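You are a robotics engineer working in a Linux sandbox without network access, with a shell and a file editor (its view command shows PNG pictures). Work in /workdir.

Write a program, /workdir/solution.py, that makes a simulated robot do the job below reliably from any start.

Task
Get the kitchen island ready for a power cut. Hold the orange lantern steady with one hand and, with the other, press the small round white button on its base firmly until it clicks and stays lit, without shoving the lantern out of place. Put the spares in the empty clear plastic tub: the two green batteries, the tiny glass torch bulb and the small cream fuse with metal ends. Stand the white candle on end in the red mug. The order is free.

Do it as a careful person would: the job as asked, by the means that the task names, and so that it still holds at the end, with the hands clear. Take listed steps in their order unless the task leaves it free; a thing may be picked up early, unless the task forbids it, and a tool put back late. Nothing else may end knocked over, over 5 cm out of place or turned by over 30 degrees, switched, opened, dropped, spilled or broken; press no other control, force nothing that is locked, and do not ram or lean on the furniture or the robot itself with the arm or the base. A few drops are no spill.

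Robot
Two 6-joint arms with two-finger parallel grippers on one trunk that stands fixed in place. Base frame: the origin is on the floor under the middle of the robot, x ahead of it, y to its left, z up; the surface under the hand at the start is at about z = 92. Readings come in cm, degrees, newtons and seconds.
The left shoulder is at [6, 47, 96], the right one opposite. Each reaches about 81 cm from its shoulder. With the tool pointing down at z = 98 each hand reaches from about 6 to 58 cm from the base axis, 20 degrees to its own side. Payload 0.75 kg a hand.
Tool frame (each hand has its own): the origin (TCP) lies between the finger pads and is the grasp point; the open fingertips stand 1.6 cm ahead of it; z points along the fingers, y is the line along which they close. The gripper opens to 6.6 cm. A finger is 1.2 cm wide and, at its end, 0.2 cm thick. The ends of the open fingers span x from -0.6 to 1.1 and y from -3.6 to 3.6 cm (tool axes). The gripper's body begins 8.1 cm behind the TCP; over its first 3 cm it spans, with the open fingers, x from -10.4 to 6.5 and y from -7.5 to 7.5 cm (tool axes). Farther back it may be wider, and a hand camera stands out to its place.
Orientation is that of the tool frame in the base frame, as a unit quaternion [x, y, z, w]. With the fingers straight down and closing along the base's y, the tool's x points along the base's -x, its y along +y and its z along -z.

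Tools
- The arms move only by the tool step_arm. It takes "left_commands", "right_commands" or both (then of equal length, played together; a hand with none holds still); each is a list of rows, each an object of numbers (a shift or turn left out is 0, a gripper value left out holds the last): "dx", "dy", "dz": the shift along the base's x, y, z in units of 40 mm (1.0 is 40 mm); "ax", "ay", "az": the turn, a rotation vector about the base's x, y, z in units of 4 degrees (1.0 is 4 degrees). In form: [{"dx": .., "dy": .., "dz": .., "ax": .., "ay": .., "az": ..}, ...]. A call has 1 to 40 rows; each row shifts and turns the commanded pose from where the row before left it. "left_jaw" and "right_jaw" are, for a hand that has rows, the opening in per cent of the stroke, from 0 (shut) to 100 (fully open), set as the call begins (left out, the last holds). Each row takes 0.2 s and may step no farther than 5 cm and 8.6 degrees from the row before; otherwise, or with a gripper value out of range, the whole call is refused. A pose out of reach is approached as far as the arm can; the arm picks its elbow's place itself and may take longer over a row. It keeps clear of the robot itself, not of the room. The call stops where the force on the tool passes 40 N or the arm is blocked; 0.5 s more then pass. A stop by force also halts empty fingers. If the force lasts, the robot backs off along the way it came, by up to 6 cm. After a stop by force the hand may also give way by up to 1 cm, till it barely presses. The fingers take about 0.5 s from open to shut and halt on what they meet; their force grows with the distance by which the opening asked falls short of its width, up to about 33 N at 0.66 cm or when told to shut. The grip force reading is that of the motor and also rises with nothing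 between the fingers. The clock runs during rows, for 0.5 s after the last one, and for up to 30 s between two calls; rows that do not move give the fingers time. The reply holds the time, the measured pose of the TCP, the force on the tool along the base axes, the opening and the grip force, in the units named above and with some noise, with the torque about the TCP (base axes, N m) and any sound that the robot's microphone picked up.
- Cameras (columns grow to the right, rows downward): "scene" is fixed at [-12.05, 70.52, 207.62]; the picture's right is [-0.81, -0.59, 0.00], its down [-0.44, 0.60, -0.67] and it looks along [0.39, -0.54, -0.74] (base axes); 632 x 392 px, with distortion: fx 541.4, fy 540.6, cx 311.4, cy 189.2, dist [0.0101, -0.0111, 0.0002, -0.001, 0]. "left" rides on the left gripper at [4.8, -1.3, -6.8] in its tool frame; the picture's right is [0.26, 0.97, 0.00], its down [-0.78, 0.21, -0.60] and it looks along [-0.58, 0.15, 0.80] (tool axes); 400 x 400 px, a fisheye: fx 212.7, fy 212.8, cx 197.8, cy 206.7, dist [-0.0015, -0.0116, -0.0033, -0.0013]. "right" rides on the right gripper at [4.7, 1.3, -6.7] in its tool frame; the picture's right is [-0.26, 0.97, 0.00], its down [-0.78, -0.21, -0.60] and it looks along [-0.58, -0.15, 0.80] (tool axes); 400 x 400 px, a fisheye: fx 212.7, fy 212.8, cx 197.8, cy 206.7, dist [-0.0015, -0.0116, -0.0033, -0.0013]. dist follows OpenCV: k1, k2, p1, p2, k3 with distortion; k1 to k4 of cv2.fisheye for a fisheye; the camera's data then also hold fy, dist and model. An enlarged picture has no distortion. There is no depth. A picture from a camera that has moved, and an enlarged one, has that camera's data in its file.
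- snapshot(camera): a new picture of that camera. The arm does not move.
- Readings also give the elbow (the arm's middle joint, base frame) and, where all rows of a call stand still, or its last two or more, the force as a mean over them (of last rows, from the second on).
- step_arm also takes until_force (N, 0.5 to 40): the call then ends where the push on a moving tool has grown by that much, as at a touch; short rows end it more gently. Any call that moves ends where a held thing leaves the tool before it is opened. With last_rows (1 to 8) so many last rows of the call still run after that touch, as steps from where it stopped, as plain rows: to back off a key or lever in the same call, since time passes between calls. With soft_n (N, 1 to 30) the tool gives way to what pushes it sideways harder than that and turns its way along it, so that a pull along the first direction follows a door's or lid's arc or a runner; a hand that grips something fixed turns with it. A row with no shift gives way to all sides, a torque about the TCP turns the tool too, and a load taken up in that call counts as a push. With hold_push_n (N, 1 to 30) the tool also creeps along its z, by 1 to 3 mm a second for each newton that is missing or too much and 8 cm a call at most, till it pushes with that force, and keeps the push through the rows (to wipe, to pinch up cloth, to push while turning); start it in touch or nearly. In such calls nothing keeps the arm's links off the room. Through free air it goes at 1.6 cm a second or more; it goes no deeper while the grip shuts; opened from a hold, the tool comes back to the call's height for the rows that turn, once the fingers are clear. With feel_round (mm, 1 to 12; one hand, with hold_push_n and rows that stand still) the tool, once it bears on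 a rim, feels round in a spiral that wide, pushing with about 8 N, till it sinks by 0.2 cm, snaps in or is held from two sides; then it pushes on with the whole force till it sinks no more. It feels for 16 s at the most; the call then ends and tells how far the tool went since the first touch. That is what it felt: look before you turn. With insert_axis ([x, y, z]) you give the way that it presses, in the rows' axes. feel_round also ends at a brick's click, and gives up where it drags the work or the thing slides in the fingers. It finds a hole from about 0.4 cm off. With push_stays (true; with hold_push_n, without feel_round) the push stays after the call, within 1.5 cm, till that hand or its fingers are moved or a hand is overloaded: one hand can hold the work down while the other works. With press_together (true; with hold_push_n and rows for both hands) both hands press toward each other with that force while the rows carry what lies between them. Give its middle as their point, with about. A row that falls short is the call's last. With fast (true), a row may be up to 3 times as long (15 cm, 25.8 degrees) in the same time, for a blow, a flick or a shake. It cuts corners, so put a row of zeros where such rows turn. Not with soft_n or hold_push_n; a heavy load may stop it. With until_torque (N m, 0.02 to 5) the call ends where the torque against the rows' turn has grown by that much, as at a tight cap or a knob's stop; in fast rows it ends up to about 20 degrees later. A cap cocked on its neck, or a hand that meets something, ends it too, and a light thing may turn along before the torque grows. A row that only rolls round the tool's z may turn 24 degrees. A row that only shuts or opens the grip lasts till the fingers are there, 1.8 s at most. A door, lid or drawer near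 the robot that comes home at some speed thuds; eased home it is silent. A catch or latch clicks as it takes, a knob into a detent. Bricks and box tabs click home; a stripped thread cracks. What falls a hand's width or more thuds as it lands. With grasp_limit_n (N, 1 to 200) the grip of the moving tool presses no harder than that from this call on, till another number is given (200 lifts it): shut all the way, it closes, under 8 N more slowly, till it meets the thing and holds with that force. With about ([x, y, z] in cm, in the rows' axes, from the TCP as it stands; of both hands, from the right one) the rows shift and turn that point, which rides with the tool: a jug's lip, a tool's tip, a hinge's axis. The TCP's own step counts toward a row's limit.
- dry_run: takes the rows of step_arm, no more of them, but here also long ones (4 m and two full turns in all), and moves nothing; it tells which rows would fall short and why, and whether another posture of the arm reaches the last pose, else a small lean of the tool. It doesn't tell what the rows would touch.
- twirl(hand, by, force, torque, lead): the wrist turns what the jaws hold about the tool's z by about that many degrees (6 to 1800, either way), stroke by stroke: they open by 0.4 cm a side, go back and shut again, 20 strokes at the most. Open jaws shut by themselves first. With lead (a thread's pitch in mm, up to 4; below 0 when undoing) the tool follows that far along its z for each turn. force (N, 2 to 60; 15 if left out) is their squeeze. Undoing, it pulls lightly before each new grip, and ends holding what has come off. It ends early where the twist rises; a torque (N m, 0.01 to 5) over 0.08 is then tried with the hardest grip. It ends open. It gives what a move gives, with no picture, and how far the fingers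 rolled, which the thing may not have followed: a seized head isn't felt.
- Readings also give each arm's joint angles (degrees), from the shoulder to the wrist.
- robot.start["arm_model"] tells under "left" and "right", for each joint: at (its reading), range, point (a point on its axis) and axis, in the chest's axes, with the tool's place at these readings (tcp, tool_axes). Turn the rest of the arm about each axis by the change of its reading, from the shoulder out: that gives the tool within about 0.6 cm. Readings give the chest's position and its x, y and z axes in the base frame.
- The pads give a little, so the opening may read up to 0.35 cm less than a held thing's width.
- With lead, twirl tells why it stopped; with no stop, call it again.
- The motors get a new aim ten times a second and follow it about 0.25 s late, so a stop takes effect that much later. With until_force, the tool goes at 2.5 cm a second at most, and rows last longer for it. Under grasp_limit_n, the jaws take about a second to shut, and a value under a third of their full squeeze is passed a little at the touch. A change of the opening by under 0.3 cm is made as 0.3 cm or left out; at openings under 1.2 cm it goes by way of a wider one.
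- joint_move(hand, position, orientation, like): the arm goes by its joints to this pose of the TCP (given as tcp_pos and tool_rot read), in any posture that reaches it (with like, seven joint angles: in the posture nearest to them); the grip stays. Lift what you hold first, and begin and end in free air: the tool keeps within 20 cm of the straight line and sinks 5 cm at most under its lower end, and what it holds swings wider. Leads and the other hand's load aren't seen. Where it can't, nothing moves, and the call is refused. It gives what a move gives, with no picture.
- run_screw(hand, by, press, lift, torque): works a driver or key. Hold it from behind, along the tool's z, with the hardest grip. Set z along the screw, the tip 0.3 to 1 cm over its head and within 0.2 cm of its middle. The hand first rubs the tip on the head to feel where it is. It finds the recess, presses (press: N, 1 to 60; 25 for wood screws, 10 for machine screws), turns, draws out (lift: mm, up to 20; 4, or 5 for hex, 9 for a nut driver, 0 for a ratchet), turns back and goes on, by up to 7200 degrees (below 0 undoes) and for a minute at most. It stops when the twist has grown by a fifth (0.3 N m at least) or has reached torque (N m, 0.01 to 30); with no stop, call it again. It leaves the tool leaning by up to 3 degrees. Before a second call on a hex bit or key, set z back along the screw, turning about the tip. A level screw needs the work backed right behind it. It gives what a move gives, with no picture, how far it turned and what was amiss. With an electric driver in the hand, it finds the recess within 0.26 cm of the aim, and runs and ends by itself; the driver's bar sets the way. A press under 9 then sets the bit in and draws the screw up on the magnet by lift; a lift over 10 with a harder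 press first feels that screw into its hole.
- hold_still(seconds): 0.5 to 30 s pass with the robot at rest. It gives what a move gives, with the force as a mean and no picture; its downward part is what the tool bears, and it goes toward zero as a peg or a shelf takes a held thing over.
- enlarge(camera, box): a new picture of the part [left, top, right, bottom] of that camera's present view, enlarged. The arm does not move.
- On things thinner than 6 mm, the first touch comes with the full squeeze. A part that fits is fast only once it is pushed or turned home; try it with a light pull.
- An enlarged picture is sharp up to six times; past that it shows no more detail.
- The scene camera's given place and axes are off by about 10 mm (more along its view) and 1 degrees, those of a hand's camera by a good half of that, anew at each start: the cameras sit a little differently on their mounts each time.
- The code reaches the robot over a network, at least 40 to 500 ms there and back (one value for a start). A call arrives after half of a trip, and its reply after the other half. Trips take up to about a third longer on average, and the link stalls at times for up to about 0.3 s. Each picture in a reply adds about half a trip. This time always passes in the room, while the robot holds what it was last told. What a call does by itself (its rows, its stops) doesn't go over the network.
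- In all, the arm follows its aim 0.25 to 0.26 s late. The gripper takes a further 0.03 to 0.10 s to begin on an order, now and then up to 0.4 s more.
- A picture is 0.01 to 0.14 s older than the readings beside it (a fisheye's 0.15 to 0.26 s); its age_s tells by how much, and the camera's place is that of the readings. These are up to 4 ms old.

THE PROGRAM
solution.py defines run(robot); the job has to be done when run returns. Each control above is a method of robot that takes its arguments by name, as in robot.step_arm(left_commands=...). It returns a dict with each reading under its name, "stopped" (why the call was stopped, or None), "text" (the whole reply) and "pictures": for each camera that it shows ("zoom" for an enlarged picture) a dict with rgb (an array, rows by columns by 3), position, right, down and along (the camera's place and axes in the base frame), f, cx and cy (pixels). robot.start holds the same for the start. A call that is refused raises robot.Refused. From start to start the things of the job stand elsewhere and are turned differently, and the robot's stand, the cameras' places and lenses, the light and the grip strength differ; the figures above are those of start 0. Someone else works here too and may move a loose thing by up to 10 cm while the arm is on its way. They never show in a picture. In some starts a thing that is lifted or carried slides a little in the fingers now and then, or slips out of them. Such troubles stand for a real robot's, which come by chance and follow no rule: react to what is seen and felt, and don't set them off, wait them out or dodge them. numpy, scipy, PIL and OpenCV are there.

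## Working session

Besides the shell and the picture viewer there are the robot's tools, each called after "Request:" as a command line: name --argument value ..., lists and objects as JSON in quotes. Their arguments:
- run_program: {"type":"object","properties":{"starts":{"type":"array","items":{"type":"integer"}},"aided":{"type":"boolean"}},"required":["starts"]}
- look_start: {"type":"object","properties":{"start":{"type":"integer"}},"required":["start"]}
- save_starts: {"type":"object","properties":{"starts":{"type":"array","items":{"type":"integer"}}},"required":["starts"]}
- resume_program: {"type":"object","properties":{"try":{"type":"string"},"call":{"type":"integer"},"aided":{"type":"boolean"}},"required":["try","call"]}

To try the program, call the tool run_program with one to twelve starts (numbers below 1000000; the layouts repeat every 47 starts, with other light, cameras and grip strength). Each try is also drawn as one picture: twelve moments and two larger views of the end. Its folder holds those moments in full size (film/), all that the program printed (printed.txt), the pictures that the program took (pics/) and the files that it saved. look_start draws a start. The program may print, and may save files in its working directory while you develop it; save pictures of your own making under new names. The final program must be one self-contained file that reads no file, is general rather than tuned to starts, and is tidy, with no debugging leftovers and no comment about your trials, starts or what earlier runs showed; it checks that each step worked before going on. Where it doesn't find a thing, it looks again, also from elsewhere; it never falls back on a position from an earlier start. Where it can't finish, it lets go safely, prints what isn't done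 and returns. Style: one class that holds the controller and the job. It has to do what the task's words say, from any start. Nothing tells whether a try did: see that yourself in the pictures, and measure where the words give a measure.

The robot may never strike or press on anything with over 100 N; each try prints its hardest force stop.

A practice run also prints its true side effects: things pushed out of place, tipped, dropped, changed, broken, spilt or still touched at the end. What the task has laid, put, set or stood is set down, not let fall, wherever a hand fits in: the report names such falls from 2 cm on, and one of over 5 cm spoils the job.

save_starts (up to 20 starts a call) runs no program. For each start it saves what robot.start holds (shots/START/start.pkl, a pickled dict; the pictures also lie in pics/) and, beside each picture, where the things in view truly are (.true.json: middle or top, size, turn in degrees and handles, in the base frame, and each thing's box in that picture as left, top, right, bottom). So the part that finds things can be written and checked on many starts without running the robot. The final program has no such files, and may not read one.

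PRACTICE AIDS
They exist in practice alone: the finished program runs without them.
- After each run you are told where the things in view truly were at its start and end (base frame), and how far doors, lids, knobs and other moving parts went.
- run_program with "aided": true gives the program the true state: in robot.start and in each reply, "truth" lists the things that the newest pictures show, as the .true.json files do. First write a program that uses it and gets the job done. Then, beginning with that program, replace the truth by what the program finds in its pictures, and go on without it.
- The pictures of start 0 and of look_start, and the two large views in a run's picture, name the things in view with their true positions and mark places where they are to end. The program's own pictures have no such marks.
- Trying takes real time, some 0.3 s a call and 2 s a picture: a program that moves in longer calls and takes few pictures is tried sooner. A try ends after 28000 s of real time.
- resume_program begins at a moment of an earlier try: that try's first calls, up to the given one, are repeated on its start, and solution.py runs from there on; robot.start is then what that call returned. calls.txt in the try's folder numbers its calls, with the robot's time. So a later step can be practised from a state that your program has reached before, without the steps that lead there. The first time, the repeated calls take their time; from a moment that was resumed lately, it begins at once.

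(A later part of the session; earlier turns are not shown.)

```bash
cd /workdir; cat src/35_find.py src/40_ctrl.py
```

```text
# ---------------------------------------------------------- finding things

def ramp(value, low, high):
    return np.clip((value - low) / (high - low), 0, 1)


# How much a pixel has of each colour, from its log brightness, red/green and green/blue.
COLOURS = {
    "orange": lambda level, red, yellow: ramp(red, 0.22, 0.48) * ramp(yellow, 0.02, 0.25) * ramp(level, -1.9, -1.3),
    "red": lambda level, red, yellow: ramp(red, 0.15, 0.55) * ramp(yellow - 0.2 * red, 0.12, -0.08),
    "green": lambda level, red, yellow: ramp(red, -0.12, -0.4),
    "black": lambda level, red, yellow: ramp(level, -0.6, -1.5) * ramp(np.hypot(red, yellow), 0.7, 0.3),
    "brass": lambda level, red, yellow: ramp(yellow - 0.4 * level, 0.15, 0.6) * ramp(red, 0.65, 0.45) * ramp(red, -0.25, -0.05),
    "cream": lambda level, red, yellow: ramp(yellow, 0.0, 0.16) * ramp(level, -0.35, -0.05) * ramp(red, 0.35, 0.2),
    "white": lambda level, red, yellow: 3 * ramp(level, -0.15, 0.7) * ramp(np.hypot(red, yellow), 0.35, 0.2),
    "pale": lambda level, red, yellow: ramp(red, 0.45, 0.22) * ramp(level, -1.5, -1.0),
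    "wood": lambda level, red, yellow: ramp(red, 0.08, 0.22) * ramp(red, 0.55, 0.4) * ramp(yellow, 0.1, 0.27) * ramp(level, -1.3, -0.9),
    "haze": lambda level, red, yellow: 2.5 * ramp(red + yellow, 0.08, -0.17) * ramp(np.hypot(red, yellow), 0.4, 0.25)
    * ramp(level, -0.9, -0.6),
}

# How each kind looks, as cylinders (colour, weight, from, to, radius) in its own frame.
LOOKS = {
    "lantern": [("orange", 3, (0, 0, 19.4), (0, 0, 20.4), 5.3), ("orange", 3, (0, 0, 0.2), (0, 0, 10.6), 5.95),
                ("black", 1, (-3, 0, BAR), (3, 0, BAR), 0.5), ("black", 0.5, (-4.1, 0, 21), (-4.1, 0, 25.4), 0.5),
                ("black", 0.5, (4.1, 0, 21), (4.1, 0, 25.4), 0.5), ("wood", 0.7, (8.1, 0, 2.6), (10.9, 0, 2.6), 1.0),
                ("pale", 0.3, (7.2, 0, 3.6), (7.2, 0, 8), 0.5), ("pale", 0.7, (0, -6, 4.5), BUTTON, 0.95)],
    "mug": [("red", 4, (0, 0, 0.3), (0, 0, 9), 3.85), ("red", 0.5, (4.4, 0, 7.5), (6.8, 0, 7.5), 0.55),
            ("red", 0.5, (7.2, 0, 3), (7.2, 0, 7), 0.5)],
    "tub": [("haze", 1, (0, 0, 0.3), (0, 0, TUB_HEIGHT), TUB_CORNER - 0.15)],
    "battery": [("green", 3, (0, 0, 0), (0, 0, 5.9), 1.68), ("pale", 0.5, (0, 0, 5.9), (0, 0, 6.1), 0.45)],
    "lying battery": [("green", 1, (-2.95, 0, 1.7), (2.95, 0, 1.7), 1.68)],
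    "fuse": [("brass", 1, (1.4, 0, 0.7), (2.5, 0, 0.7), 0.68), ("brass", 1, (-2.5, 0, 0.7), (-1.4, 0, 0.7), 0.68),
             ("cream", 1.5, (-1.4, 0, 0.7), (1.4, 0, 0.7), 0.7)],
    "bulb": [("brass", 1.5, (-1.4, 0, 0.45), (-0.2, 0, 0.45), 0.46), ("white", 1, (0, 0, 0.6), (1.15, 0, 0.6), 0.52)],
    "candle": [("white", 3, (-8, 0, 1.05), (8, 0, 1.05), 1.03), ("white", 1, (-8, 0, 1.05), (-6.5, 0, 1.05), 1.03),
               ("white", 1, (6.5, 0, 1.05), (8, 0, 1.05), 1.03)],
}
LOOKS["button"] = LOOKS["lantern"][-1:]

# The least likeness that counts as a find.
ENOUGH = {"lantern": 0.4, "mug": 0.28, "tub": 0.44, "battery": 0.27, "lying battery": 0.4, "fuse": 0.33,
          "bulb": 0.46, "candle": 0.55, "button": 0.45}


def colour_map(view, colour):
    """Per pixel: how much it has of a colour, and whether it shows the room."""
    if colour not in view.cues:
        view.cues[colour] = np.dstack([COLOURS[colour](*np.moveaxis(tones(view), -1, 0)), view.seen]).astype(np.float32)
    return view.cues[colour]


def silhouette(start, end, radius, eyes, straight):
    """Points on a cylinder's outline as each eye sees it, the ways out of it there, and their shares of it.

    With straight, the cylinder is widened to a box with round corners.
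    """
    axis, middle, size = unit(end - start), (start + end) / 2, length(end - start)
    along = ((eyes - middle) @ axis)[:, None, None]
    aside = (eyes - middle)[:, None] - along * axis
    front = unit(aside)
    side = np.cross(axis, front)
    half = np.arccos(np.minimum((radius + straight) / length(aside)[..., None], 1))
    arc = np.linspace(-1, 1, 25 if straight else 13)[1::2, None]
    count = int(np.clip(size / radius, 2, 6))
    pieces = []
    for sign in (-1, 1):
        faces = sign * along > size / 2
        span = np.where(faces, np.pi - half, half)
        angle = np.pi * faces + span * arc
        spokes = np.cos(angle) * front + np.sin(angle) * side
        pieces.append((sign * size / 2 * axis, spokes, np.cross(axis, spokes) * (radius + straight) * 2 * span / len(arc)))
        spokes = np.repeat(np.cos(half) * front + sign * np.sin(half) * side, count, axis=1)
        pieces.append((np.linspace(-size / 2, size / 2, 2 * count + 1)[1::2, None] * axis, spokes,
                       np.broadcast_to(axis * size / count * (half > 0), spokes.shape)))
    offsets = np.hstack([shift + radius * spokes + straight * np.clip(2 * spokes, -1, 1) for shift, spokes, _ in pieces])
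    across = np.cross(np.hstack([piece[2] for piece in pieces]), unit(middle + offsets - eyes[:, None]))
    shares = length(across)
    return (middle + offsets, unit(across) * np.sign(np.sum(across * offsets, axis=-1, keepdims=True)),
            shares / (shares.sum(1, keepdims=True) + 1e-9))


def contrast(view, part, origins, facings, slack, straight=0.0):
    """For poses of a part: its colour's contrast across its outline, and how much of that the view shows."""
    colour, _, start, end, radius = part
    eyes = np.einsum("ni,nij->nj", view.position - origins, facings)
    points, outward, shares = silhouette(np.array(start, float), np.array(end, float), radius, eyes, straight)
    pixel = length(eyes - start)[:, None, None] / view.focal[0]
    step = np.minimum(np.maximum(slack, 1.5 * pixel), 0.8 * (radius + straight))
    inner, outer = (sample(colour_map(view, colour), project(view, origins[:, None] + ends @ np.swapaxes(facings, 1, 2)))
                    for ends in (points - step * outward, points + np.maximum(step, slack) * outward))
    shown = shares * inner[..., 1] * outer[..., 1] * np.minimum(0.3 * (radius + straight) / pixel[..., 0], 1)
    return np.sum(shown * np.clip(inner[..., 0] - outer[..., 0], -1, 1), axis=1), shown.sum(1)


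def likeness(kind, views, origins, facings, slack):
    """How well a kind of thing at some poses fits the views, from 0 to 1."""
    score = 0
    for part in LOOKS[kind]:
        fits, shown = np.array([contrast(view, part, origins, facings, slack, TUB_STRAIGHT * (kind == "tub"))
                                for view in views]).swapaxes(0, 1)
        trust = 0.3 + np.clip(fits / (shown + 0.05), 0, 1)
        score += part[1] * np.sum(trust * fits, axis=0) / np.maximum(np.sum(trust * shown, axis=0), 0.5)
    return score / sum(part[1] for part in LOOKS[kind])


def size_of(kind):
    """The radius of a kind's main part, and how far its parts stand out from its middle."""
    if kind == "tub":
        return TUB_STRAIGHT, TUB_STRAIGHT + TUB_CORNER
    return LOOKS[kind][0][4], max(length(np.array(end[:2], float)) for part in LOOKS[kind] for end in part[2:4]) + 0.5


def climb(score, spread, slack, finest, random):
    """Finds the small change that scores best, by drawing changes round the best ones so far."""
    change = np.zeros(len(spread))
    for share in (1, 0.75, 0.55, 0.4, 0.3, 0.2):
        changes = change + share * np.array(spread) * random.normal(size=(150, len(spread)))
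        scores = score(changes, max(share * slack, finest))
        weights = np.exp(50 * (scores - scores.max()))
        change = weights @ changes / weights.sum()
    return change, float(score(change[None], 1.5 * finest)[0])


def settle(thing, views, spread, random, free_height=False):
    """The thing at the pose nearby that fits the views best."""
    kind, (radius, extent) = thing.kind, size_of(thing.kind)
    middle = on(thing, LOOKS[kind][0][2:4]).mean(0)
    views = [view for view in views if unit(middle - view.position) @ view.axes[:, 2] > 0.3]
    if not views:
        return make_thing(kind, thing.centre, thing.yaw)
    spreads = [3 if kind == "candle" else 1, 1, free_height, 0 if kind in ("battery", "button") else 57 / extent]
    change, score = climb(
        lambda c, slack: likeness(kind, views, on(thing, c[:, :3]), about(2, thing.yaw + c[:, 3]), slack) - 0.01 * c[:, 2] ** 2,
        spread * np.array(spreads), 0.6 * spread, min(0.2 * radius, 0.3), random)
    return make_thing(kind, on(thing, change[:3]), wrap(thing.yaw + change[3]), score)


def likeliest(kind, views, low, high, free, random):
    """The best fit of a kind of thing in a part of the worktop, or None; free tells which spots to try."""
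    colour, _, start, end, _ = LOOKS[kind][0]
    radius, extent = size_of(kind)
    cell, core = min(0.7 * radius, 1.2), (np.array(start) + end) / 2
    spots = plane_grid(low, ((high - low) / cell).astype(int) + 1, core[2], cell)
    values = np.array([sample(colour_map(view, colour), project(view, spots)) for view in views])
    amount = np.sum(values[..., 0] * values[..., 1], axis=0) / (values[..., 1].sum(0) + 0.5)
    strength = (blur(amount, 0.4 * radius / cell) - 0.8 * blur(amount, 2 * radius / cell))[free(spots)]
    yaws = np.linspace(0, 360, int(np.clip(4 * extent / cell, 1, 24)), endpoint=False)
    cores = spots[free(spots)][np.argsort(-strength)[:int(2500 * cell ** -1.5 / len(yaws))]]

    def turned(cores, yaws, slack):
        origins, yaws = (cores[:, None] - about(2, yaws) @ core).reshape(-1, 3), np.tile(yaws, len(cores))
        return origins, yaws, likeness(kind, views, origins, about(2, yaws), slack)

    found = []
    origins, yaws, scores = turned(cores, yaws, 0.8 * cell) if len(cores) else (None, None, np.zeros(1))
    while len(found) < 6 and scores.max() > 0.1:
        best = scores.argmax()
        thing = settle(make_thing(kind, origins[best], yaws[best]), views, 0.7 * cell, random)
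        scores[length(origins - origins[best]) < 1.5 * radius + 0.3 * extent] = 0
        rivals = turned(on(thing, [core]), thing.yaw + np.arange(0, 360, 7.5), 0.5 * cell)
        best = rivals[2].argmax()
        found += [thing, settle(make_thing(kind, rivals[0][best], rivals[1][best]), views, 0.3 * cell, random)]
    return max(found, key=lambda thing: thing.score, default=None)


def facing_evidence(lantern, views):
    """How surely the views show the lantern's crank and button on this side rather than the opposite one."""
    facings, evidence = about(2, lantern.yaw + np.array([0, 180])), np.zeros(2)
    for part in LOOKS["lantern"][-3:]:
        for view in views:
            fits, shown = contrast(view, part, np.array([lantern.centre] * 2), facings, 0.35)
            toward = unit(view.position - lantern.centre - facings @ part[3]) * (facings @ unit(np.multiply(part[3], [1, 1, 0])))
            evidence += part[1] * (fits - 0.35 * shown) * ramp(toward.sum(1), 0.1, 0.3)
    return evidence[0] - evidence[1]


def hiding(view, things):
    """A view in which what some things cover counts as unseen."""
    seen = view.seen.copy()
    for thing in things:
        for start, end, radius in SHAPES[thing.kind]:
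            ends = on(thing, [start, end])
            rims = np.vstack([ring(tip, ends[1] - ends[0], radius + 0.2) for tip in ends])
            if (unit(rims - view.position) @ view.axes[:, 2]).min() > 0:
                paint(seen, project(view, rims), 0)
    return SimpleNamespace(**{**vars(view), "seen": seen, "cues": {"tones": tones(view)}})


def wick_contrast(view, tip, outward):
    """How clearly a view shows a short, thin line that stands out from a candle's end."""
    across = unit(np.cross(outward, tip - view.position))
    along, aside = np.arange(-0.8, 2.4, 0.04)[:, None, None], np.linspace(-0.45, 0.45, 31)[:, None]
    tone = sample(tones(view), project(view, tip + along * outward + aside * across)) * [1, 2, 3]
    tone = cv2.blur(tone, (1, 7))
    left, right = tone[:, 3:-3] - tone[:, :-6], tone[:, 3:-3] - tone[:, 6:]
    ridge = np.maximum(length(left + right) - length(left - right), 0)
    return max(np.max(ridge[first:first + 8].min(0) - ridge[first + 28:first + 42].mean(0)) for first in range(8, 36))


# ----------------------------------------------------------------- the job

class PowerCutJob:
    """Drives both arms, keeps track of the things and does the job."""

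    def __init__(self, robot):
        self.robot, self.reply = robot, robot.start
        self.random = np.random.default_rng(0)
        self.arms = [make_arm(name, robot.start) for name in ("left", "right")]
        for arm in self.arms:
            camera, (tcp, tool) = make_view(robot.start["pictures"][arm.name]), self.read_pose(arm)
            arm.lens, arm.lens_axes = (camera.position - tcp) @ tool, tool.T @ camera.axes
        self.scene_error = np.zeros(6)
        self.chart = np.zeros(CHART_SHAPE, np.float32)
        self.edge = WORK_LOW[0]
        self.things, self.last_seen = [], {}
        self.lantern_place, self.clicked = None, False

    # -- readings

    def call(self, control, **arguments):
        reply = getattr(self.robot, control)(**arguments)
        if "left_tcp_pos" in reply:
            self.reply = reply
        return reply

    def other(self, arm):
        return self.arms[arm is self.arms[0]]

    def width(self, arm):
        return self.reply[f"{arm.name}_width"]

    def force(self, arm):
        return np.array(self.reply[f"{arm.name}_ft_force"])

    def read_pose(self, arm):
        return (np.array(self.reply[f"{arm.name}_tcp_pos"]),
                Rotation.from_quat(self.reply[f"{arm.name}_tool_rot"]).as_matrix())

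    def read_joints(self, arm, pose=None):
        """The motors' angles, refined by the tool's pose, which reads more finely."""
        q = np.array(self.reply[f"{arm.name}_joint angles"])[arm.joints] * arm.sense
        fine = inverse(arm, *(pose or self.read_pose(arm)), np.sign(q[4]))
        return fine if np.abs(fine - q).max() < 1.0 else q

    def joints(self, arm):
        return self.read_joints(arm) + arm.offsets

    def pose(self, arm, q=None):
        """The best estimate of the tool's true pose."""
        tcp, tool = forward(arm, self.joints(arm) if q is None else q)
        return tcp + arm.slip[:3], turn(arm.slip[3:]) @ tool

    def solve(self, arm, tcp, tool, branch):
        return inverse(arm, tcp - arm.slip[:3], turn(-arm.slip[3:]) @ tool, branch)

    # -- moving

    def send(self, arm, aims, rest=1, **options):
        """Leads the aim through some joint angles, the first of which it is at."""
        tcp, tool = forward(arm, np.array(aims))
        steps = np.hstack([np.diff(tcp, axis=0), turn_between(tool[:-1], tool[1:])]) if len(aims) > 1 else []
        rows = []
        for step in steps:
            parts = int(max(length(step[:3]) / 4.8, length(step[3:]) / 8.3)) + 1
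            rows += [dict(zip(("dx", "dy", "dz", "ax", "ay", "az"), (step / 4 / parts).tolist()))] * parts
        rows += [{"dx": 0.0}] * rest
        for first in range(0, len(rows), 40):
            reply = self.call("step_arm", **{f"{arm.name}_commands": rows[first:first + 40]}, **options)
            if reply["stopped"]:
                raise Setback(f"the {arm.name} arm was stopped: {reply['stopped']}")
        return reply

    def aim_for(self, arm, q):
        """The aim that brings the soft joints to a posture, against their friction and the arm's burden."""
        return q - arm.offsets + trail(arm, q, arm.way) + joint_torques(arm, q, arm.burden) / STIFFNESS

    def drive(self, arm, path, pace=2.8, **options):
        """Follows a path of joint angles through free air at some cm a row."""
        last = turned = self.joints(arm)
        aims = [self.aim_for(arm, last)]
        for goal in path:
            tcp, tool = forward(arm, np.linspace(last, goal, 9))
            extent = max(length(np.diff(tcp, axis=0)).sum(), length(turn_between(tool[:-1], tool[1:])).sum() / 2.4,
                         np.abs(goal - last).max() / 2.8)
            for q in np.linspace(last, goal, int(extent / pace) + 2)[1:]:
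                clear = np.abs(q - turned) > 0.08
                arm.way, turned = np.where(clear, np.sign(q - turned), arm.way), np.where(clear, q, turned)
                aims.append(self.aim_for(arm, q))
            last = goal
        self.send(arm, aims, **options)
        arm.aim = self.aim_for(arm, self.joints(arm))

    def calibrate_friction(self, arm):
        """Rocks all joints a little and sets the leads by the motion that is lost on turning back."""
        middle, lost = self.joints(arm), []
        for way in (1, -1, 1):
            goal = middle + way * np.array([1.2, -1.8, 2.0, 2.0, 2.0, 2.0])
            self.drive(arm, [goal], pace=0.7)
            lost.append((goal - self.joints(arm)) / (trail(arm, middle, arm.way) - trail(arm, middle, -arm.way)))
        arm.friction = np.clip(0.9 * arm.friction * (1 + np.mean(lost[1:], axis=0)), 0.2, 1.6)

    def shift_aim(self, arm, aim):
        """Moves an arm's aim, whether or not the joints can follow."""
        aims, arm.aim = np.linspace(arm.aim, aim, 4), aim
        return self.send(arm, aims, rest=2)

    def bear(self, arm, force, q):
        """Makes the fingertips exert a force on what they touch, at a posture."""
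        change = joint_torques(arm, q, force - arm.burden)
        arm.way, arm.burden = np.where(np.abs(change) > 0.02, np.sign(change), arm.way), force
        self.shift_aim(arm, self.aim_for(arm, q))

    def line(self, arm, q, tcp, tool, count=None):
        """Joint angles along the straight way from a posture to a tool pose."""
        start, facing = self.pose(arm, q)
        swing = turn_between(facing, tool)
        count = count or int(max(length(tcp - start), length(swing) / 3)) + 1
        share = np.linspace(0, 1, count + 1)[1:, None]
        return self.solve(arm, start + share * (tcp - start), turn(share * swing) @ facing, np.sign(q[4]))

    def glide(self, arm, tcp, tool, within=0.4):
        """Moves the tool straight to a pose, leg by leg, and corrects what the soft joints leave over."""
        for _ in range(len(self.line(arm, self.joints(arm), tcp, tool)) // 3 + 3):
            here = self.joints(arm)
            path = self.line(arm, here, tcp, tool)[:4]
            if np.abs(np.diff(np.vstack([here, path]), axis=0)).max() > 25:
                raise Setback(f"the {arm.name} arm cannot move straight there")
            self.drive(arm, path, pace=1.0)
            reached, facing = self.pose(arm)
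            if length(reached - self.pose(arm, path[-1])[0]) > 1.8:
                self.send(arm, [self.aim_for(arm, path[-1]), arm.aim])
                raise Setback(f"something is in the {arm.name} hand's way")
            if length(reached - tcp) < within and length(turn_between(facing, tool)) < 8 * within:
                break

    def withdraw(self, arm):
        """Takes a hand back out the way it went in."""
        way_out, arm.way_out = arm.way_out, None
        if way_out:
            self.glide(arm, *way_out, within=0.8)

    def set_jaw(self, arm, opening, force=200):
        """Opens or shuts a gripper and gives the width it comes to."""
        self.send(arm, [self.joints(arm)], rest=6 if force < 200 else 3, grasp_limit_n=force,
                  **{f"{arm.name}_jaw": float(np.clip(100 * opening / STROKE, 0, 100))})
        arm.opening = self.width(arm)
        return arm.opening

    # -- planning

    def solids(self, arm, without=()):
        """All that an arm has to keep clear of, but for the worktop."""
        other = self.other(arm)
        return arm_solids(other, self.joints(other)) + [MAST] + self.standing(without)

    def standing(self, without=()):
        """The solids that stand on the worktop."""
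        return [back_of_worktop(self.edge)] + [solid for thing in self.besides(without) for solid in thing_solids(thing)]

    def besides(self, without):
        return [thing for thing in self.things if not any(thing is left_out for left_out in without)]

    def gap(self, arm, q, solids, opening=None):
        """The least gap that postures leave to the solids, the worktop and the arm itself.

        The hand counts as it is, or as empty if an opening is given. Its fingertips may near the worktop.
        """
        load = arm.held.spheres if arm.held and opening is None else None
        centres, radii = arm_spheres(arm, q, arm.opening if opening is None else opening, load)
        surface = eased(worktop, forward(arm, q)[0][..., None, :])
        return np.minimum(clearance(centres, radii, solids + [surface]), own_gap(arm, q, centres, radii) + 1.5)

    def route(self, arm, goal, margin=2.5):
        """A clear path of straight legs in joint space, or None."""
        start, solids = self.joints(arm), self.solids(arm)
        ends = np.array([start, goal])
        end_tcps, end_gaps = forward(arm, ends)[0], self.gap(arm, ends, solids)

        def clear(a, b):
            q = np.linspace(a, b, int(np.abs(b - a).max() / 2.5) + 3)
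            tcp = forward(arm, q)[0]
            away = length(tcp[:, None] - end_tcps)
            needed = np.minimum(margin, (end_gaps - 0.3 + 0.12 * away).min(1))
            inward = np.minimum(self.edge + 4 if arm.held else 10, (end_tcps[:, 0] - 2 + 0.1 * away).min(1))
            upward = np.minimum(TOP + 11, (end_tcps[:, 2] - 1.5 + 0.15 * away).min(1))
            return bool((tcp[:, 0] > inward).all() and (tcp[:, 2] > upward).all() and (self.gap(arm, q, solids) > needed).all())

        if clear(start, goal):
            return [goal]
        weights = np.array([2.0, 1.5, 1.2, 0.5, 0.7, 0.3])
        for spread in (12, 25, 45):
            vias = start + self.random.random((500, 1)) * (goal - start) + self.random.normal(0, spread, (500, 6)) / weights
            vias = vias[comfort(arm, vias) > 0]
            vias = vias[self.gap(arm, vias, solids) > margin]
            vias = vias[np.argsort(length(weights * (vias - start)) + length(weights * (vias - goal)))][:70]
            reached, reaching = [], []
            for via in vias:
                out, back = clear(start, via), clear(via, goal)
                if out and back:
                    return [via, goal]
                reached, reaching = reached + [via] * out, reaching + [via] * back
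            for a in reached[:6]:
                for b in reaching[:6]:
                    if clear(a, b):
                        return [a, b, goal]
        return None

    def travel(self, arm, goal, path=None):
        """Moves an arm to a posture by a clear way."""
        path = path or self.route(arm, goal)
        if path is None:
            raise Setback(f"the {arm.name} arm has no clear way")
        self.drive(arm, path)
        if np.abs(self.joints(arm) - goal).max() > 8:
            motor = goal - arm.offsets
            tcp, tool = forward(arm, motor)
            self.call("joint_move", hand=arm.name, position=tcp.tolist(),
                      orientation=Rotation.from_matrix(tool).as_quat().tolist(),
                      like=np.insert(motor * arm.sense, 2, 0).tolist())

    def postures(self, arm, tcp, tool):
        """For each tool pose, the more comfortable of the wrist's two postures, and its comfort."""
        both = np.array([self.solve(arm, tcp, tool, branch) for branch in (1, -1)])
        ease = comfort(arm, both)
        bent_down = (ease[0] > 3) & (np.abs(both[0, ..., 3]) < 125) | (ease[0] >= ease[1])
        return np.where(bent_down[..., None], both[0], both[1]), np.where(bent_down, ease[0], ease[1])

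    def reach_costs(self, arm, tcp, tool, back, strength=0.0):
        """The postures on the straight way to tool poses from a little back, and what their joint angles cost.

        With strength, a bent elbow is worth more: a stretched arm cannot tell force from friction.
        """
        q = self.postures(arm, tcp, tool)[0]
        way = np.array([q] + [self.solve(arm, tcp + share * back, tool, np.sign(q[:, 4])) for share in (0.2, 0.55, 1)])
        ease = np.where(np.abs(np.diff(way, axis=0)).max((0, 2)) < 25, comfort(arm, way).min(0), -1)
        costs = 1.5 * np.exp(-np.abs(ease) / 5) + strength * np.exp((40 - q[:, 2]) / 12) + 0.5 * (q[:, 4] < 0)
        return way, np.where(ease > 0, costs, np.inf)

    def with_gaps(self, arm, way, costs, solids, opening, most=1500):
        """Adds what the closeness of the solids costs. Only some of the cheaper ways are checked and stay in."""
        tried = np.argsort(costs + 2 * self.random.gumbel(size=len(costs)))[:min(most, np.isfinite(costs).sum())]
        gap = np.zeros(len(costs))
        gap[tried] = np.inf
        for q in way:
            tried = tried[gap[tried] > 0.25]
            gap[tried] = np.minimum(gap[tried], self.gap(arm, q[tried], solids, opening))
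        return np.where(gap > 0.25, costs + 5 * np.exp(-np.abs(gap) / 0.7), np.inf)

    def rest_posture(self, arm):
        """The folded posture that hides least of the worktop from the scene camera."""
        swings = np.sign(arm.shoulder[1]) * np.arange(-15, 91, 15)
        postures = np.array([[swing, -35, 95, 0, 100, 0] for swing in swings], float)
        camera = self.robot.start["pictures"]["scene"]["position"]
        rays = unit(plane_grid(WORK_LOW, (WORK_HIGH - WORK_LOW).astype(int) // 4, cell=4).reshape(-1, 3) - camera)
        centres, radii = arm_spheres(arm, postures, STROKE)
        miss = length(np.cross((centres - camera)[:, :, None], rays)) - radii[:, None]
        return postures[np.argmin((miss < 2).any(1).sum(1) + np.abs(swings) / 15)]

    def park(self, arm):
        goal = self.rest_posture(arm)
        if np.abs(self.joints(arm) - goal).max() > 12:
            self.travel(arm, goal)
```

```bash
cd /workdir; cat src/50_see.py src/60_track.py
```

```text
    # -- seeing

    def mask_arms(self, view, own=None, showing_load=False):
        """Marks the robot's arms as hiding the room, then takes the view's colour balance."""
        for arm in self.arms:
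            q = self.joints(arm)
            load = arm.held.spheres if arm.held and not showing_load else np.zeros((0, 4))
            centres, radii = arm_spheres(arm, q, arm.opening, load)
            if arm is own:
                tcp, tool = self.pose(arm)
                for side in (-1, 1):
                    paint(view.seen, project(view, tcp + finger_outline(side, arm.opening) @ tool.T), 0)
                first = len(radii) - len(load)
                centres, radii = np.vstack([centres[:8], centres[first:]]), np.r_[radii[:8], radii[first:]]
            for centre, radius in zip(centres, radii + 0.6 * (arm is not own)):
                if unit(centre - view.position) @ view.axes[:, 2] > 0.3:
                    paint(view.seen, project(view, ring(centre, centre - view.position, 1.15 * radius, 12)), 0)
        if view.model == "fisheye":
            rows, cols = np.indices(view.seen.shape)
            off_centre = np.hypot(cols - view.centre[0], rows - view.centre[1])
            view.seen[(off_centre > view.focal[0]) | (rows > view.centre[1] + 0.58 * view.focal[1])] = 0
        view.seen = grow(view.seen, -2)
        view.white = worktop_colour(view)
        return view

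    def scene_picture(self, picture):
        return moved(make_view(picture), self.scene_error)

    def scene_view(self, points, detail=0.09):
        """One view of some points, joined from enlargements that resolve detail cm."""
        whole = self.scene_picture(self.robot.start["pictures"]["scene"])
        size = np.array(whole.rgb.shape[1::-1])
        zoom = np.clip(np.median(length(points - whole.position)) / whole.focal[0] / detail, 1.2, 5.8)
        pixels = np.clip(project(whole, points.reshape(-1, 3)), 0, size - 1)
        pixels = pixels[((pixels > 0) & (pixels < size - 1)).all(1)]
        if not len(pixels):
            return None
        tile, low, high = size / zoom, pixels.min(0) - 2, pixels.max(0) + 2
        tiles = []
        for top in spaced(low[1], high[1], tile[1]):
            row = pixels[(pixels[:, 1] >= top) & (pixels[:, 1] <= top + tile[1]), 0]
            for left in spaced(row.min() - 2, row.max() + 2, tile[0]) if len(row) else ():
                corner = np.clip([left, top], 0, size - tile)
                box = np.round(np.r_[corner, corner + tile]).astype(int).tolist()
                tiles.append(self.scene_picture(self.call("enlarge", camera="scene", box=box)["pictures"]["zoom"]))
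        return self.mask_arms(tiles[0] if len(tiles) == 1 else mosaic(tiles, whole))

    def hand_picture(self, arm, picture):
        """A hand camera's picture, placed where the camera is thought to be."""
        view = make_view(picture)
        view.read_axes, read_tool = view.axes, view.axes @ arm.lens_axes.T
        view.motors = self.read_joints(arm, (view.position - read_tool @ arm.lens, read_tool))
        tcp, tool = self.pose(arm, view.motors + arm.offsets)
        view.position, view.axes = tcp + tool @ (arm.lens + arm.lens_error), tool @ arm.lens_axes
        view.arm, view.points = arm, None
        return self.mask_arms(view, arm)

    def magnified(self, view, point, radius):
        """An enlargement round a point of the view that a hand camera has just taken."""
        half = np.clip(radius * view.focal[0] / length(point - view.position), 34, 150)
        middle = np.clip(project(view, point), half, view.rgb.shape[0] - half)
        box = np.round(np.r_[middle - half, middle + half]).astype(int).tolist()
        zoom = make_view(self.call("enlarge", camera=view.arm.name, box=box)["pictures"]["zoom"])
        zoom.position, zoom.axes = view.position, view.axes @ view.read_axes.T @ zoom.axes
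        return self.mask_arms(zoom, view.arm)

    def tool_of(self, view):
        """The tool's pose, from the pose of its camera."""
        tool = view.axes @ view.arm.lens_axes.T
        return view.position - tool @ (view.arm.lens + view.arm.lens_error), tool

    def learn_pose(self, view):
        """Refits an arm's joint offsets to all its registered views, and keeps what the newest leaves over."""
        arm = view.arm
        arm.fixes.append((view.motors, *self.tool_of(view)))
        motors, tcps, tools = (np.array(part) for part in zip(*arm.fixes))

        def misfit(offsets):
            tcp, tool = forward(arm, motors + offsets)
            return np.hstack([tcps - tcp, turn_between(tool, tools)])

        arm.offsets = least_squares(lambda offsets: np.r_[(misfit(offsets) / POSE_SPREAD).ravel(), offsets / JOINT_SPREAD],
                                    arm.offsets, loss="soft_l1").x
        arm.slip = misfit(arm.offsets)[-1]

    def extend_chart(self, view):
        """Adds what a view shows of the grain where the chart has none yet."""
        found = grain(view)
        if found is not None:
            window, points, _, pattern, _ = found
            steep = length((points - view.position)[..., :2]) < (view.position[2] - TOP) * (2.2 if view.model is None else 1.2)
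            self.chart[window] = np.where((self.chart[window] == 0) & steep, pattern, self.chart[window])

    def glance(self, arm):
        return self.hand_picture(arm, self.call("snapshot", camera=arm.name)["pictures"][arm.name])

    def snap(self, arm):
        """Takes a hand picture and, where the chart allows, corrects the hand's pose by it."""
        view = self.glance(arm)
        fixed = register(self.chart, view, 1.0 if len(arm.fixes) > 2 else 2.5)
        if fixed is None:
            return view
        self.learn_pose(fixed)
        if fixed.position[2] > TOP + 14:
            self.extend_chart(fixed)
        return fixed

    def vantage(self, arm, point, distance, toward=-UP, slant=30, without=()):
        """A posture from which the hand camera sees a point well, looking roughly along toward, or None."""
        count = 2500
        rays = unit(toward + self.random.normal(0, np.radians(slant) / 1.5, (count, 3)))
        beside_fingers = unit(arm.lens_axes @ [0, -0.42, 1])
        tools = frame(rays, self.random.normal(size=(count, 3))) @ frame(beside_fingers, [0, 1.0, 0]).T
        lenses = point - rays * distance * self.random.uniform(0.9, 1.25, (count, 1))
        q, ease = self.postures(arm, lenses - tools @ arm.lens, tools)
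        cost = length(rays - toward) * 60 / slant + effort(self.joints(arm), q) + 0.1 * np.maximum(12 - ease, 0)
        solids = self.solids(arm, without)
        for i in [i for i in np.argsort(cost) if ease[i] > 2][:150]:
            sight = np.linspace(point - 2.5 * rays[i], lenses[i], 25)
            if clearance(sight, 0, solids) > 0.7 and self.gap(arm, q[i], self.solids(arm)) > 3:
                return q[i]
        return None

    def look_at(self, arm, point, distance, **options):
        """Brings a hand camera to see a point and takes a picture, or gives None."""
        for _ in range(2):
            posture = self.vantage(arm, point, distance, **options)
            path = None if posture is None else self.route(arm, posture)
            if path is not None:
                self.travel(arm, posture, path)
                return self.snap(arm)
        return None

    # -- the first survey

    def survey(self):
        """Charts the worktop, calibrates the cameras and finds the things."""
        glimpses = [self.hand_picture(arm, self.robot.start["pictures"][arm.name]) for arm in self.arms]
        for arm in self.arms:
            folded = self.rest_posture(arm)
            self.drive(arm, [np.r_[self.joints(arm)[0], folded[1:]], folded])
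        scene = self.scene_view(plane_grid(WORK_LOW, (WORK_HIGH - WORK_LOW).astype(int) // 2 + 1, cell=2))
        self.extend_chart(scene)
        self.edge = front_edge(self.chart)
        self.things = [thing for thing in [self.detect("lantern", [scene])] if thing]
        views = [register(self.chart, view, 3.0) for view in glimpses]
        for arm, glimpse, first in zip(self.arms, glimpses, views[:]):
            if first is not None:
                self.learn_pose(first)
            own = [glimpse]
            for inward, aside in ((18, 42), (17, 22), (9, 6)):
                spot = at_height([self.edge + inward, aside * np.sign(arm.shoulder[1])], 0)
                own.append(self.look_at(arm, spot, 30))
            self.calibrate_friction(arm)
            self.park(arm)
            own = [view for view in own if view is not None]
            self.calibrate_lens(arm, own)
            views += own[1:]
        self.take_stock(self.calibrate_scene(scene, [view for view in views if view and view.points is not None]))

    def calibrate_lens(self, arm, views):
        """Finds where the hand camera truly sits on its hand."""
        for _ in range(3):
            in_tool = [SimpleNamespace(**{**vars(view), "position": arm.lens, "axes": arm.lens_axes}) for view in views]
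            error = camera_offset(in_tool, arm.opening)
            if error is not None:
                arm.lens_error = error
                return
            spot = at_height([self.edge + 8, arm.shoulder[1] * self.random.uniform(0.7, 1.1)], 0)
            views = views + [view for view in [self.look_at(arm, spot, 18)] if view is not None]
        raise Setback(f"the {arm.name} camera does not show the fingertips")

    def calibrate_scene(self, scene, views):
        """Fits the scene camera's pose to the hand views, redraws the chart and gives all views anew."""
        picks = [np.linspace(0, len(view.points) - 1, 40).astype(int) for view in views]

        def placed(values):
            camera, result = moved(scene, values[:6]), []
            for i, view in enumerate(views):
                arm, first = view.arm, 6 + 6 * (view.arm is self.arms[1])
                tcp, tool = forward(arm, view.motors + values[first:first + 6])
                rays = (view.points[picks[i]] - scene.position) @ scene.axes @ camera.axes.T
                lens = SimpleNamespace(**{**vars(view), "position": tcp + tool @ (arm.lens + arm.lens_error),
                                          "axes": tool @ arm.lens_axes})
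                result.append((moved(lens, values[18 + 6 * i:24 + 6 * i]),
                               camera.position + rays * (TOP - camera.position[2]) / rays[:, 2:]))
            return result

        spread = np.r_[np.ones(6), JOINT_SPREAD, JOINT_SPREAD, np.tile(POSE_SPREAD, len(views))]

        def misfit(values):
            errors = [project(view, points) - view.pixels[pick] for (view, points), pick in zip(placed(values), picks)]
            return np.r_[np.ravel(errors) / 0.7, values / spread]

        start = np.r_[np.zeros(6), self.arms[0].offsets, self.arms[1].offsets, np.zeros(6 * len(views))]
        values = least_squares(misfit, start, method="lm", x_scale=spread, max_nfev=12 * len(start)).x
        self.scene_error = values[:6]
        scene, views = moved(scene, values[:6]), [view for view, _ in placed(values)]
        self.chart[:] = 0
        for arm in self.arms:
            arm.fixes = []
        for view in [scene] + views:
            self.extend_chart(view)
        for view in views:
            self.learn_pose(view)
        self.edge = front_edge(self.chart)
        return [scene] + views

    # -- keeping track of the things

    def known(self, kind):
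        """The first thing of a kind that is known and not yet where it belongs, or None."""
        return next((thing for thing in self.things if thing.kind.endswith(kind) and not thing.home), None)

    def unhidden(self, views, without=(), point=None):
        """Views in which the known things, or those in front of a point, count as unseen."""
        return [hiding(view, [thing for thing in self.besides(without) if point is None or thing.kind == "battery"
                              or length(thing.centre - view.position) < length(point - view.position) + 3])
                for view in views]

    def detect(self, kind, views, point=None, reach=13.0, without=()):
        """Finds a thing of a kind, besides the known ones, near a point or anywhere. Gives None if there is none."""
        low, high = np.array([self.edge - 1, WORK_LOW[1]]), np.array([self.edge + FREE_DEPTH + 4, WORK_HIGH[1]])
        if point is not None:
            low, high = np.maximum(low, point[:2] - reach), np.minimum(high, point[:2] + reach)
        taken = [cylinder(*on(thing, part[:2]), part[2]) for thing in self.besides(without) for part in SHAPES[thing.kind]]
        if not views or (high - low).min() < 1:
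            return None
        views = self.unhidden(views, without)
        thing = likeliest(kind, views, low, high, lambda spots: clearance(spots[..., None, :], 0, taken) > 0.4, self.random)
        if thing is None or thing.score < ENOUGH[kind]:
            return None
        if kind == "lantern" and facing_evidence(thing, views) < 0:
            thing.yaw = wrap(thing.yaw + 180)
        return thing

    def take_stock(self, views):
        """Finds all things in the views of the survey."""
        self.things = []
        for kind in ("lantern", "mug", "battery", "battery", "tub", "candle", "fuse", "bulb"):
            self.things += [thing for thing in [self.detect(kind, views)] if thing]

    def review(self, view=None):
        """Notes where a tall thing has been moved to, by a view or a new one of the scene camera."""
        view = view or self.mask_arms(self.scene_picture(self.call("snapshot", camera="scene")["pictures"]["scene"]))
        for thing in self.things:
            if thing.kind in ("lantern", "mug", "battery") and not thing.home:
                if settle(thing, [view], 0.5, self.random).score < 0.6 * ENOUGH[thing.kind]:
                    found = self.detect(thing.kind, [view], thing.centre, without=[thing])
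                    if found and found.score > 1.25 * ENOUGH[thing.kind] and length(found.centre - thing.centre) > 2.5:
                        thing.centre, thing.yaw = found.centre, found.yaw

    def obtain(self, kind):
        """A thing of a kind that is yet to be dealt with. If none is known it is searched for, ever more widely."""
        last, views = self.last_seen.get(kind), []
        spots = [] if last is None else [last] * 2
        spots += [at_height([self.edge + self.random.uniform(8, 22), y], 0) for y in (20, -5, 42, -30, -50, 8, -18, 30)]
        for count, spot in enumerate(spots):
            if self.known(kind):
                break
            near = last if count < 2 else None
            for arm in sorted(self.arms, key=lambda arm: length(arm.shoulder - spot))[:1 + (count == 1)]:
                self.park(self.other(arm))
                toward = unit(spot - arm.shoulder + self.random.normal(0, 25, 3) - 90 * UP)
                views += [view for view in [self.look_at(arm, spot, 27, toward=toward)] if view]
            if count in (0, 2):
                self.park(arm)
                corner, size = (WORK_LOW, WORK_HIGH - WORK_LOW) if near is None else (near[:2] - 13, np.full(2, 26))
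                views += [view for view in [self.scene_view(plane_grid(corner, size.astype(int) // 2 + 1, cell=2))] if view]
            found = [self.detect(shape, views, near) for shape in SHAPES if shape.endswith(kind) and shape in ENOUGH]
            for thing in sorted(filter(None, found), key=lambda thing: ENOUGH[thing.kind] - thing.score)[:1]:
                thing.refound = last is not None and length(thing.centre - last) < 1.5
                self.things.append(thing)
        if not self.known(kind):
            raise Setback(f"no {kind} is to be seen")
        return self.known(kind)

    def forget(self, thing, where=None):
        self.things = self.besides([thing])
        self.last_seen[thing.kind.split()[-1]] = thing.centre if where is None else at_height(where, 0)

    def confirm(self, thing, views, free_height=False):
        """Corrects a thing's pose by close views. It is a setback if they do not show it there."""
        without = [thing] + [other for other in self.things if other.home and thing.kind == "tub"]
        found = settle(thing, self.unhidden(filter(None, views), without, thing.centre), 0.7, self.random, free_height)
        if found.score > 0.8 * ENOUGH[thing.kind] and length(found.centre - thing.centre) < 2.5:
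            thing.centre, thing.yaw = found.centre, found.yaw
        elif not thing.refound:
            self.forget(thing)
            raise Setback(f"the {thing.kind} does not show where it was")

    def overview(self, thing):
        """An enlargement of a thing from the scene camera."""
        reach, height = size_of(thing.kind)[1] + 3, max(part[3][2] for part in LOOKS[thing.kind]) + 2
        return self.scene_view(thing.centre + [[x, y, z] for x in (-reach, reach) for y in (-reach, reach) for z in (0, height)],
                               detail=0.13)

    def find_wick(self, candle):
        """Looks at both ends of the candle and turns its frame so that x points to the wick."""
        clarity = []
        for side in (1, -1):
            tip = on(candle, [8 * side, 0, 1.05])
            arm = min(self.arms, key=lambda arm: length(arm.shoulder - tip))
            self.park(self.other(arm))
            view = self.look_at(arm, tip, 15, slant=20, without=[candle])
            if view is None:
                raise Setback("the candle's end cannot be seen")
            self.confirm(candle, [view])
            tip = on(candle, [8 * side, 0, 1.05])
            clarity.append(wick_contrast(self.magnified(view, tip, 2.5), tip, side * heading(candle.yaw)))
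        candle.yaw = wrap(candle.yaw + 180 * (clarity[1] > clarity[0]))
```

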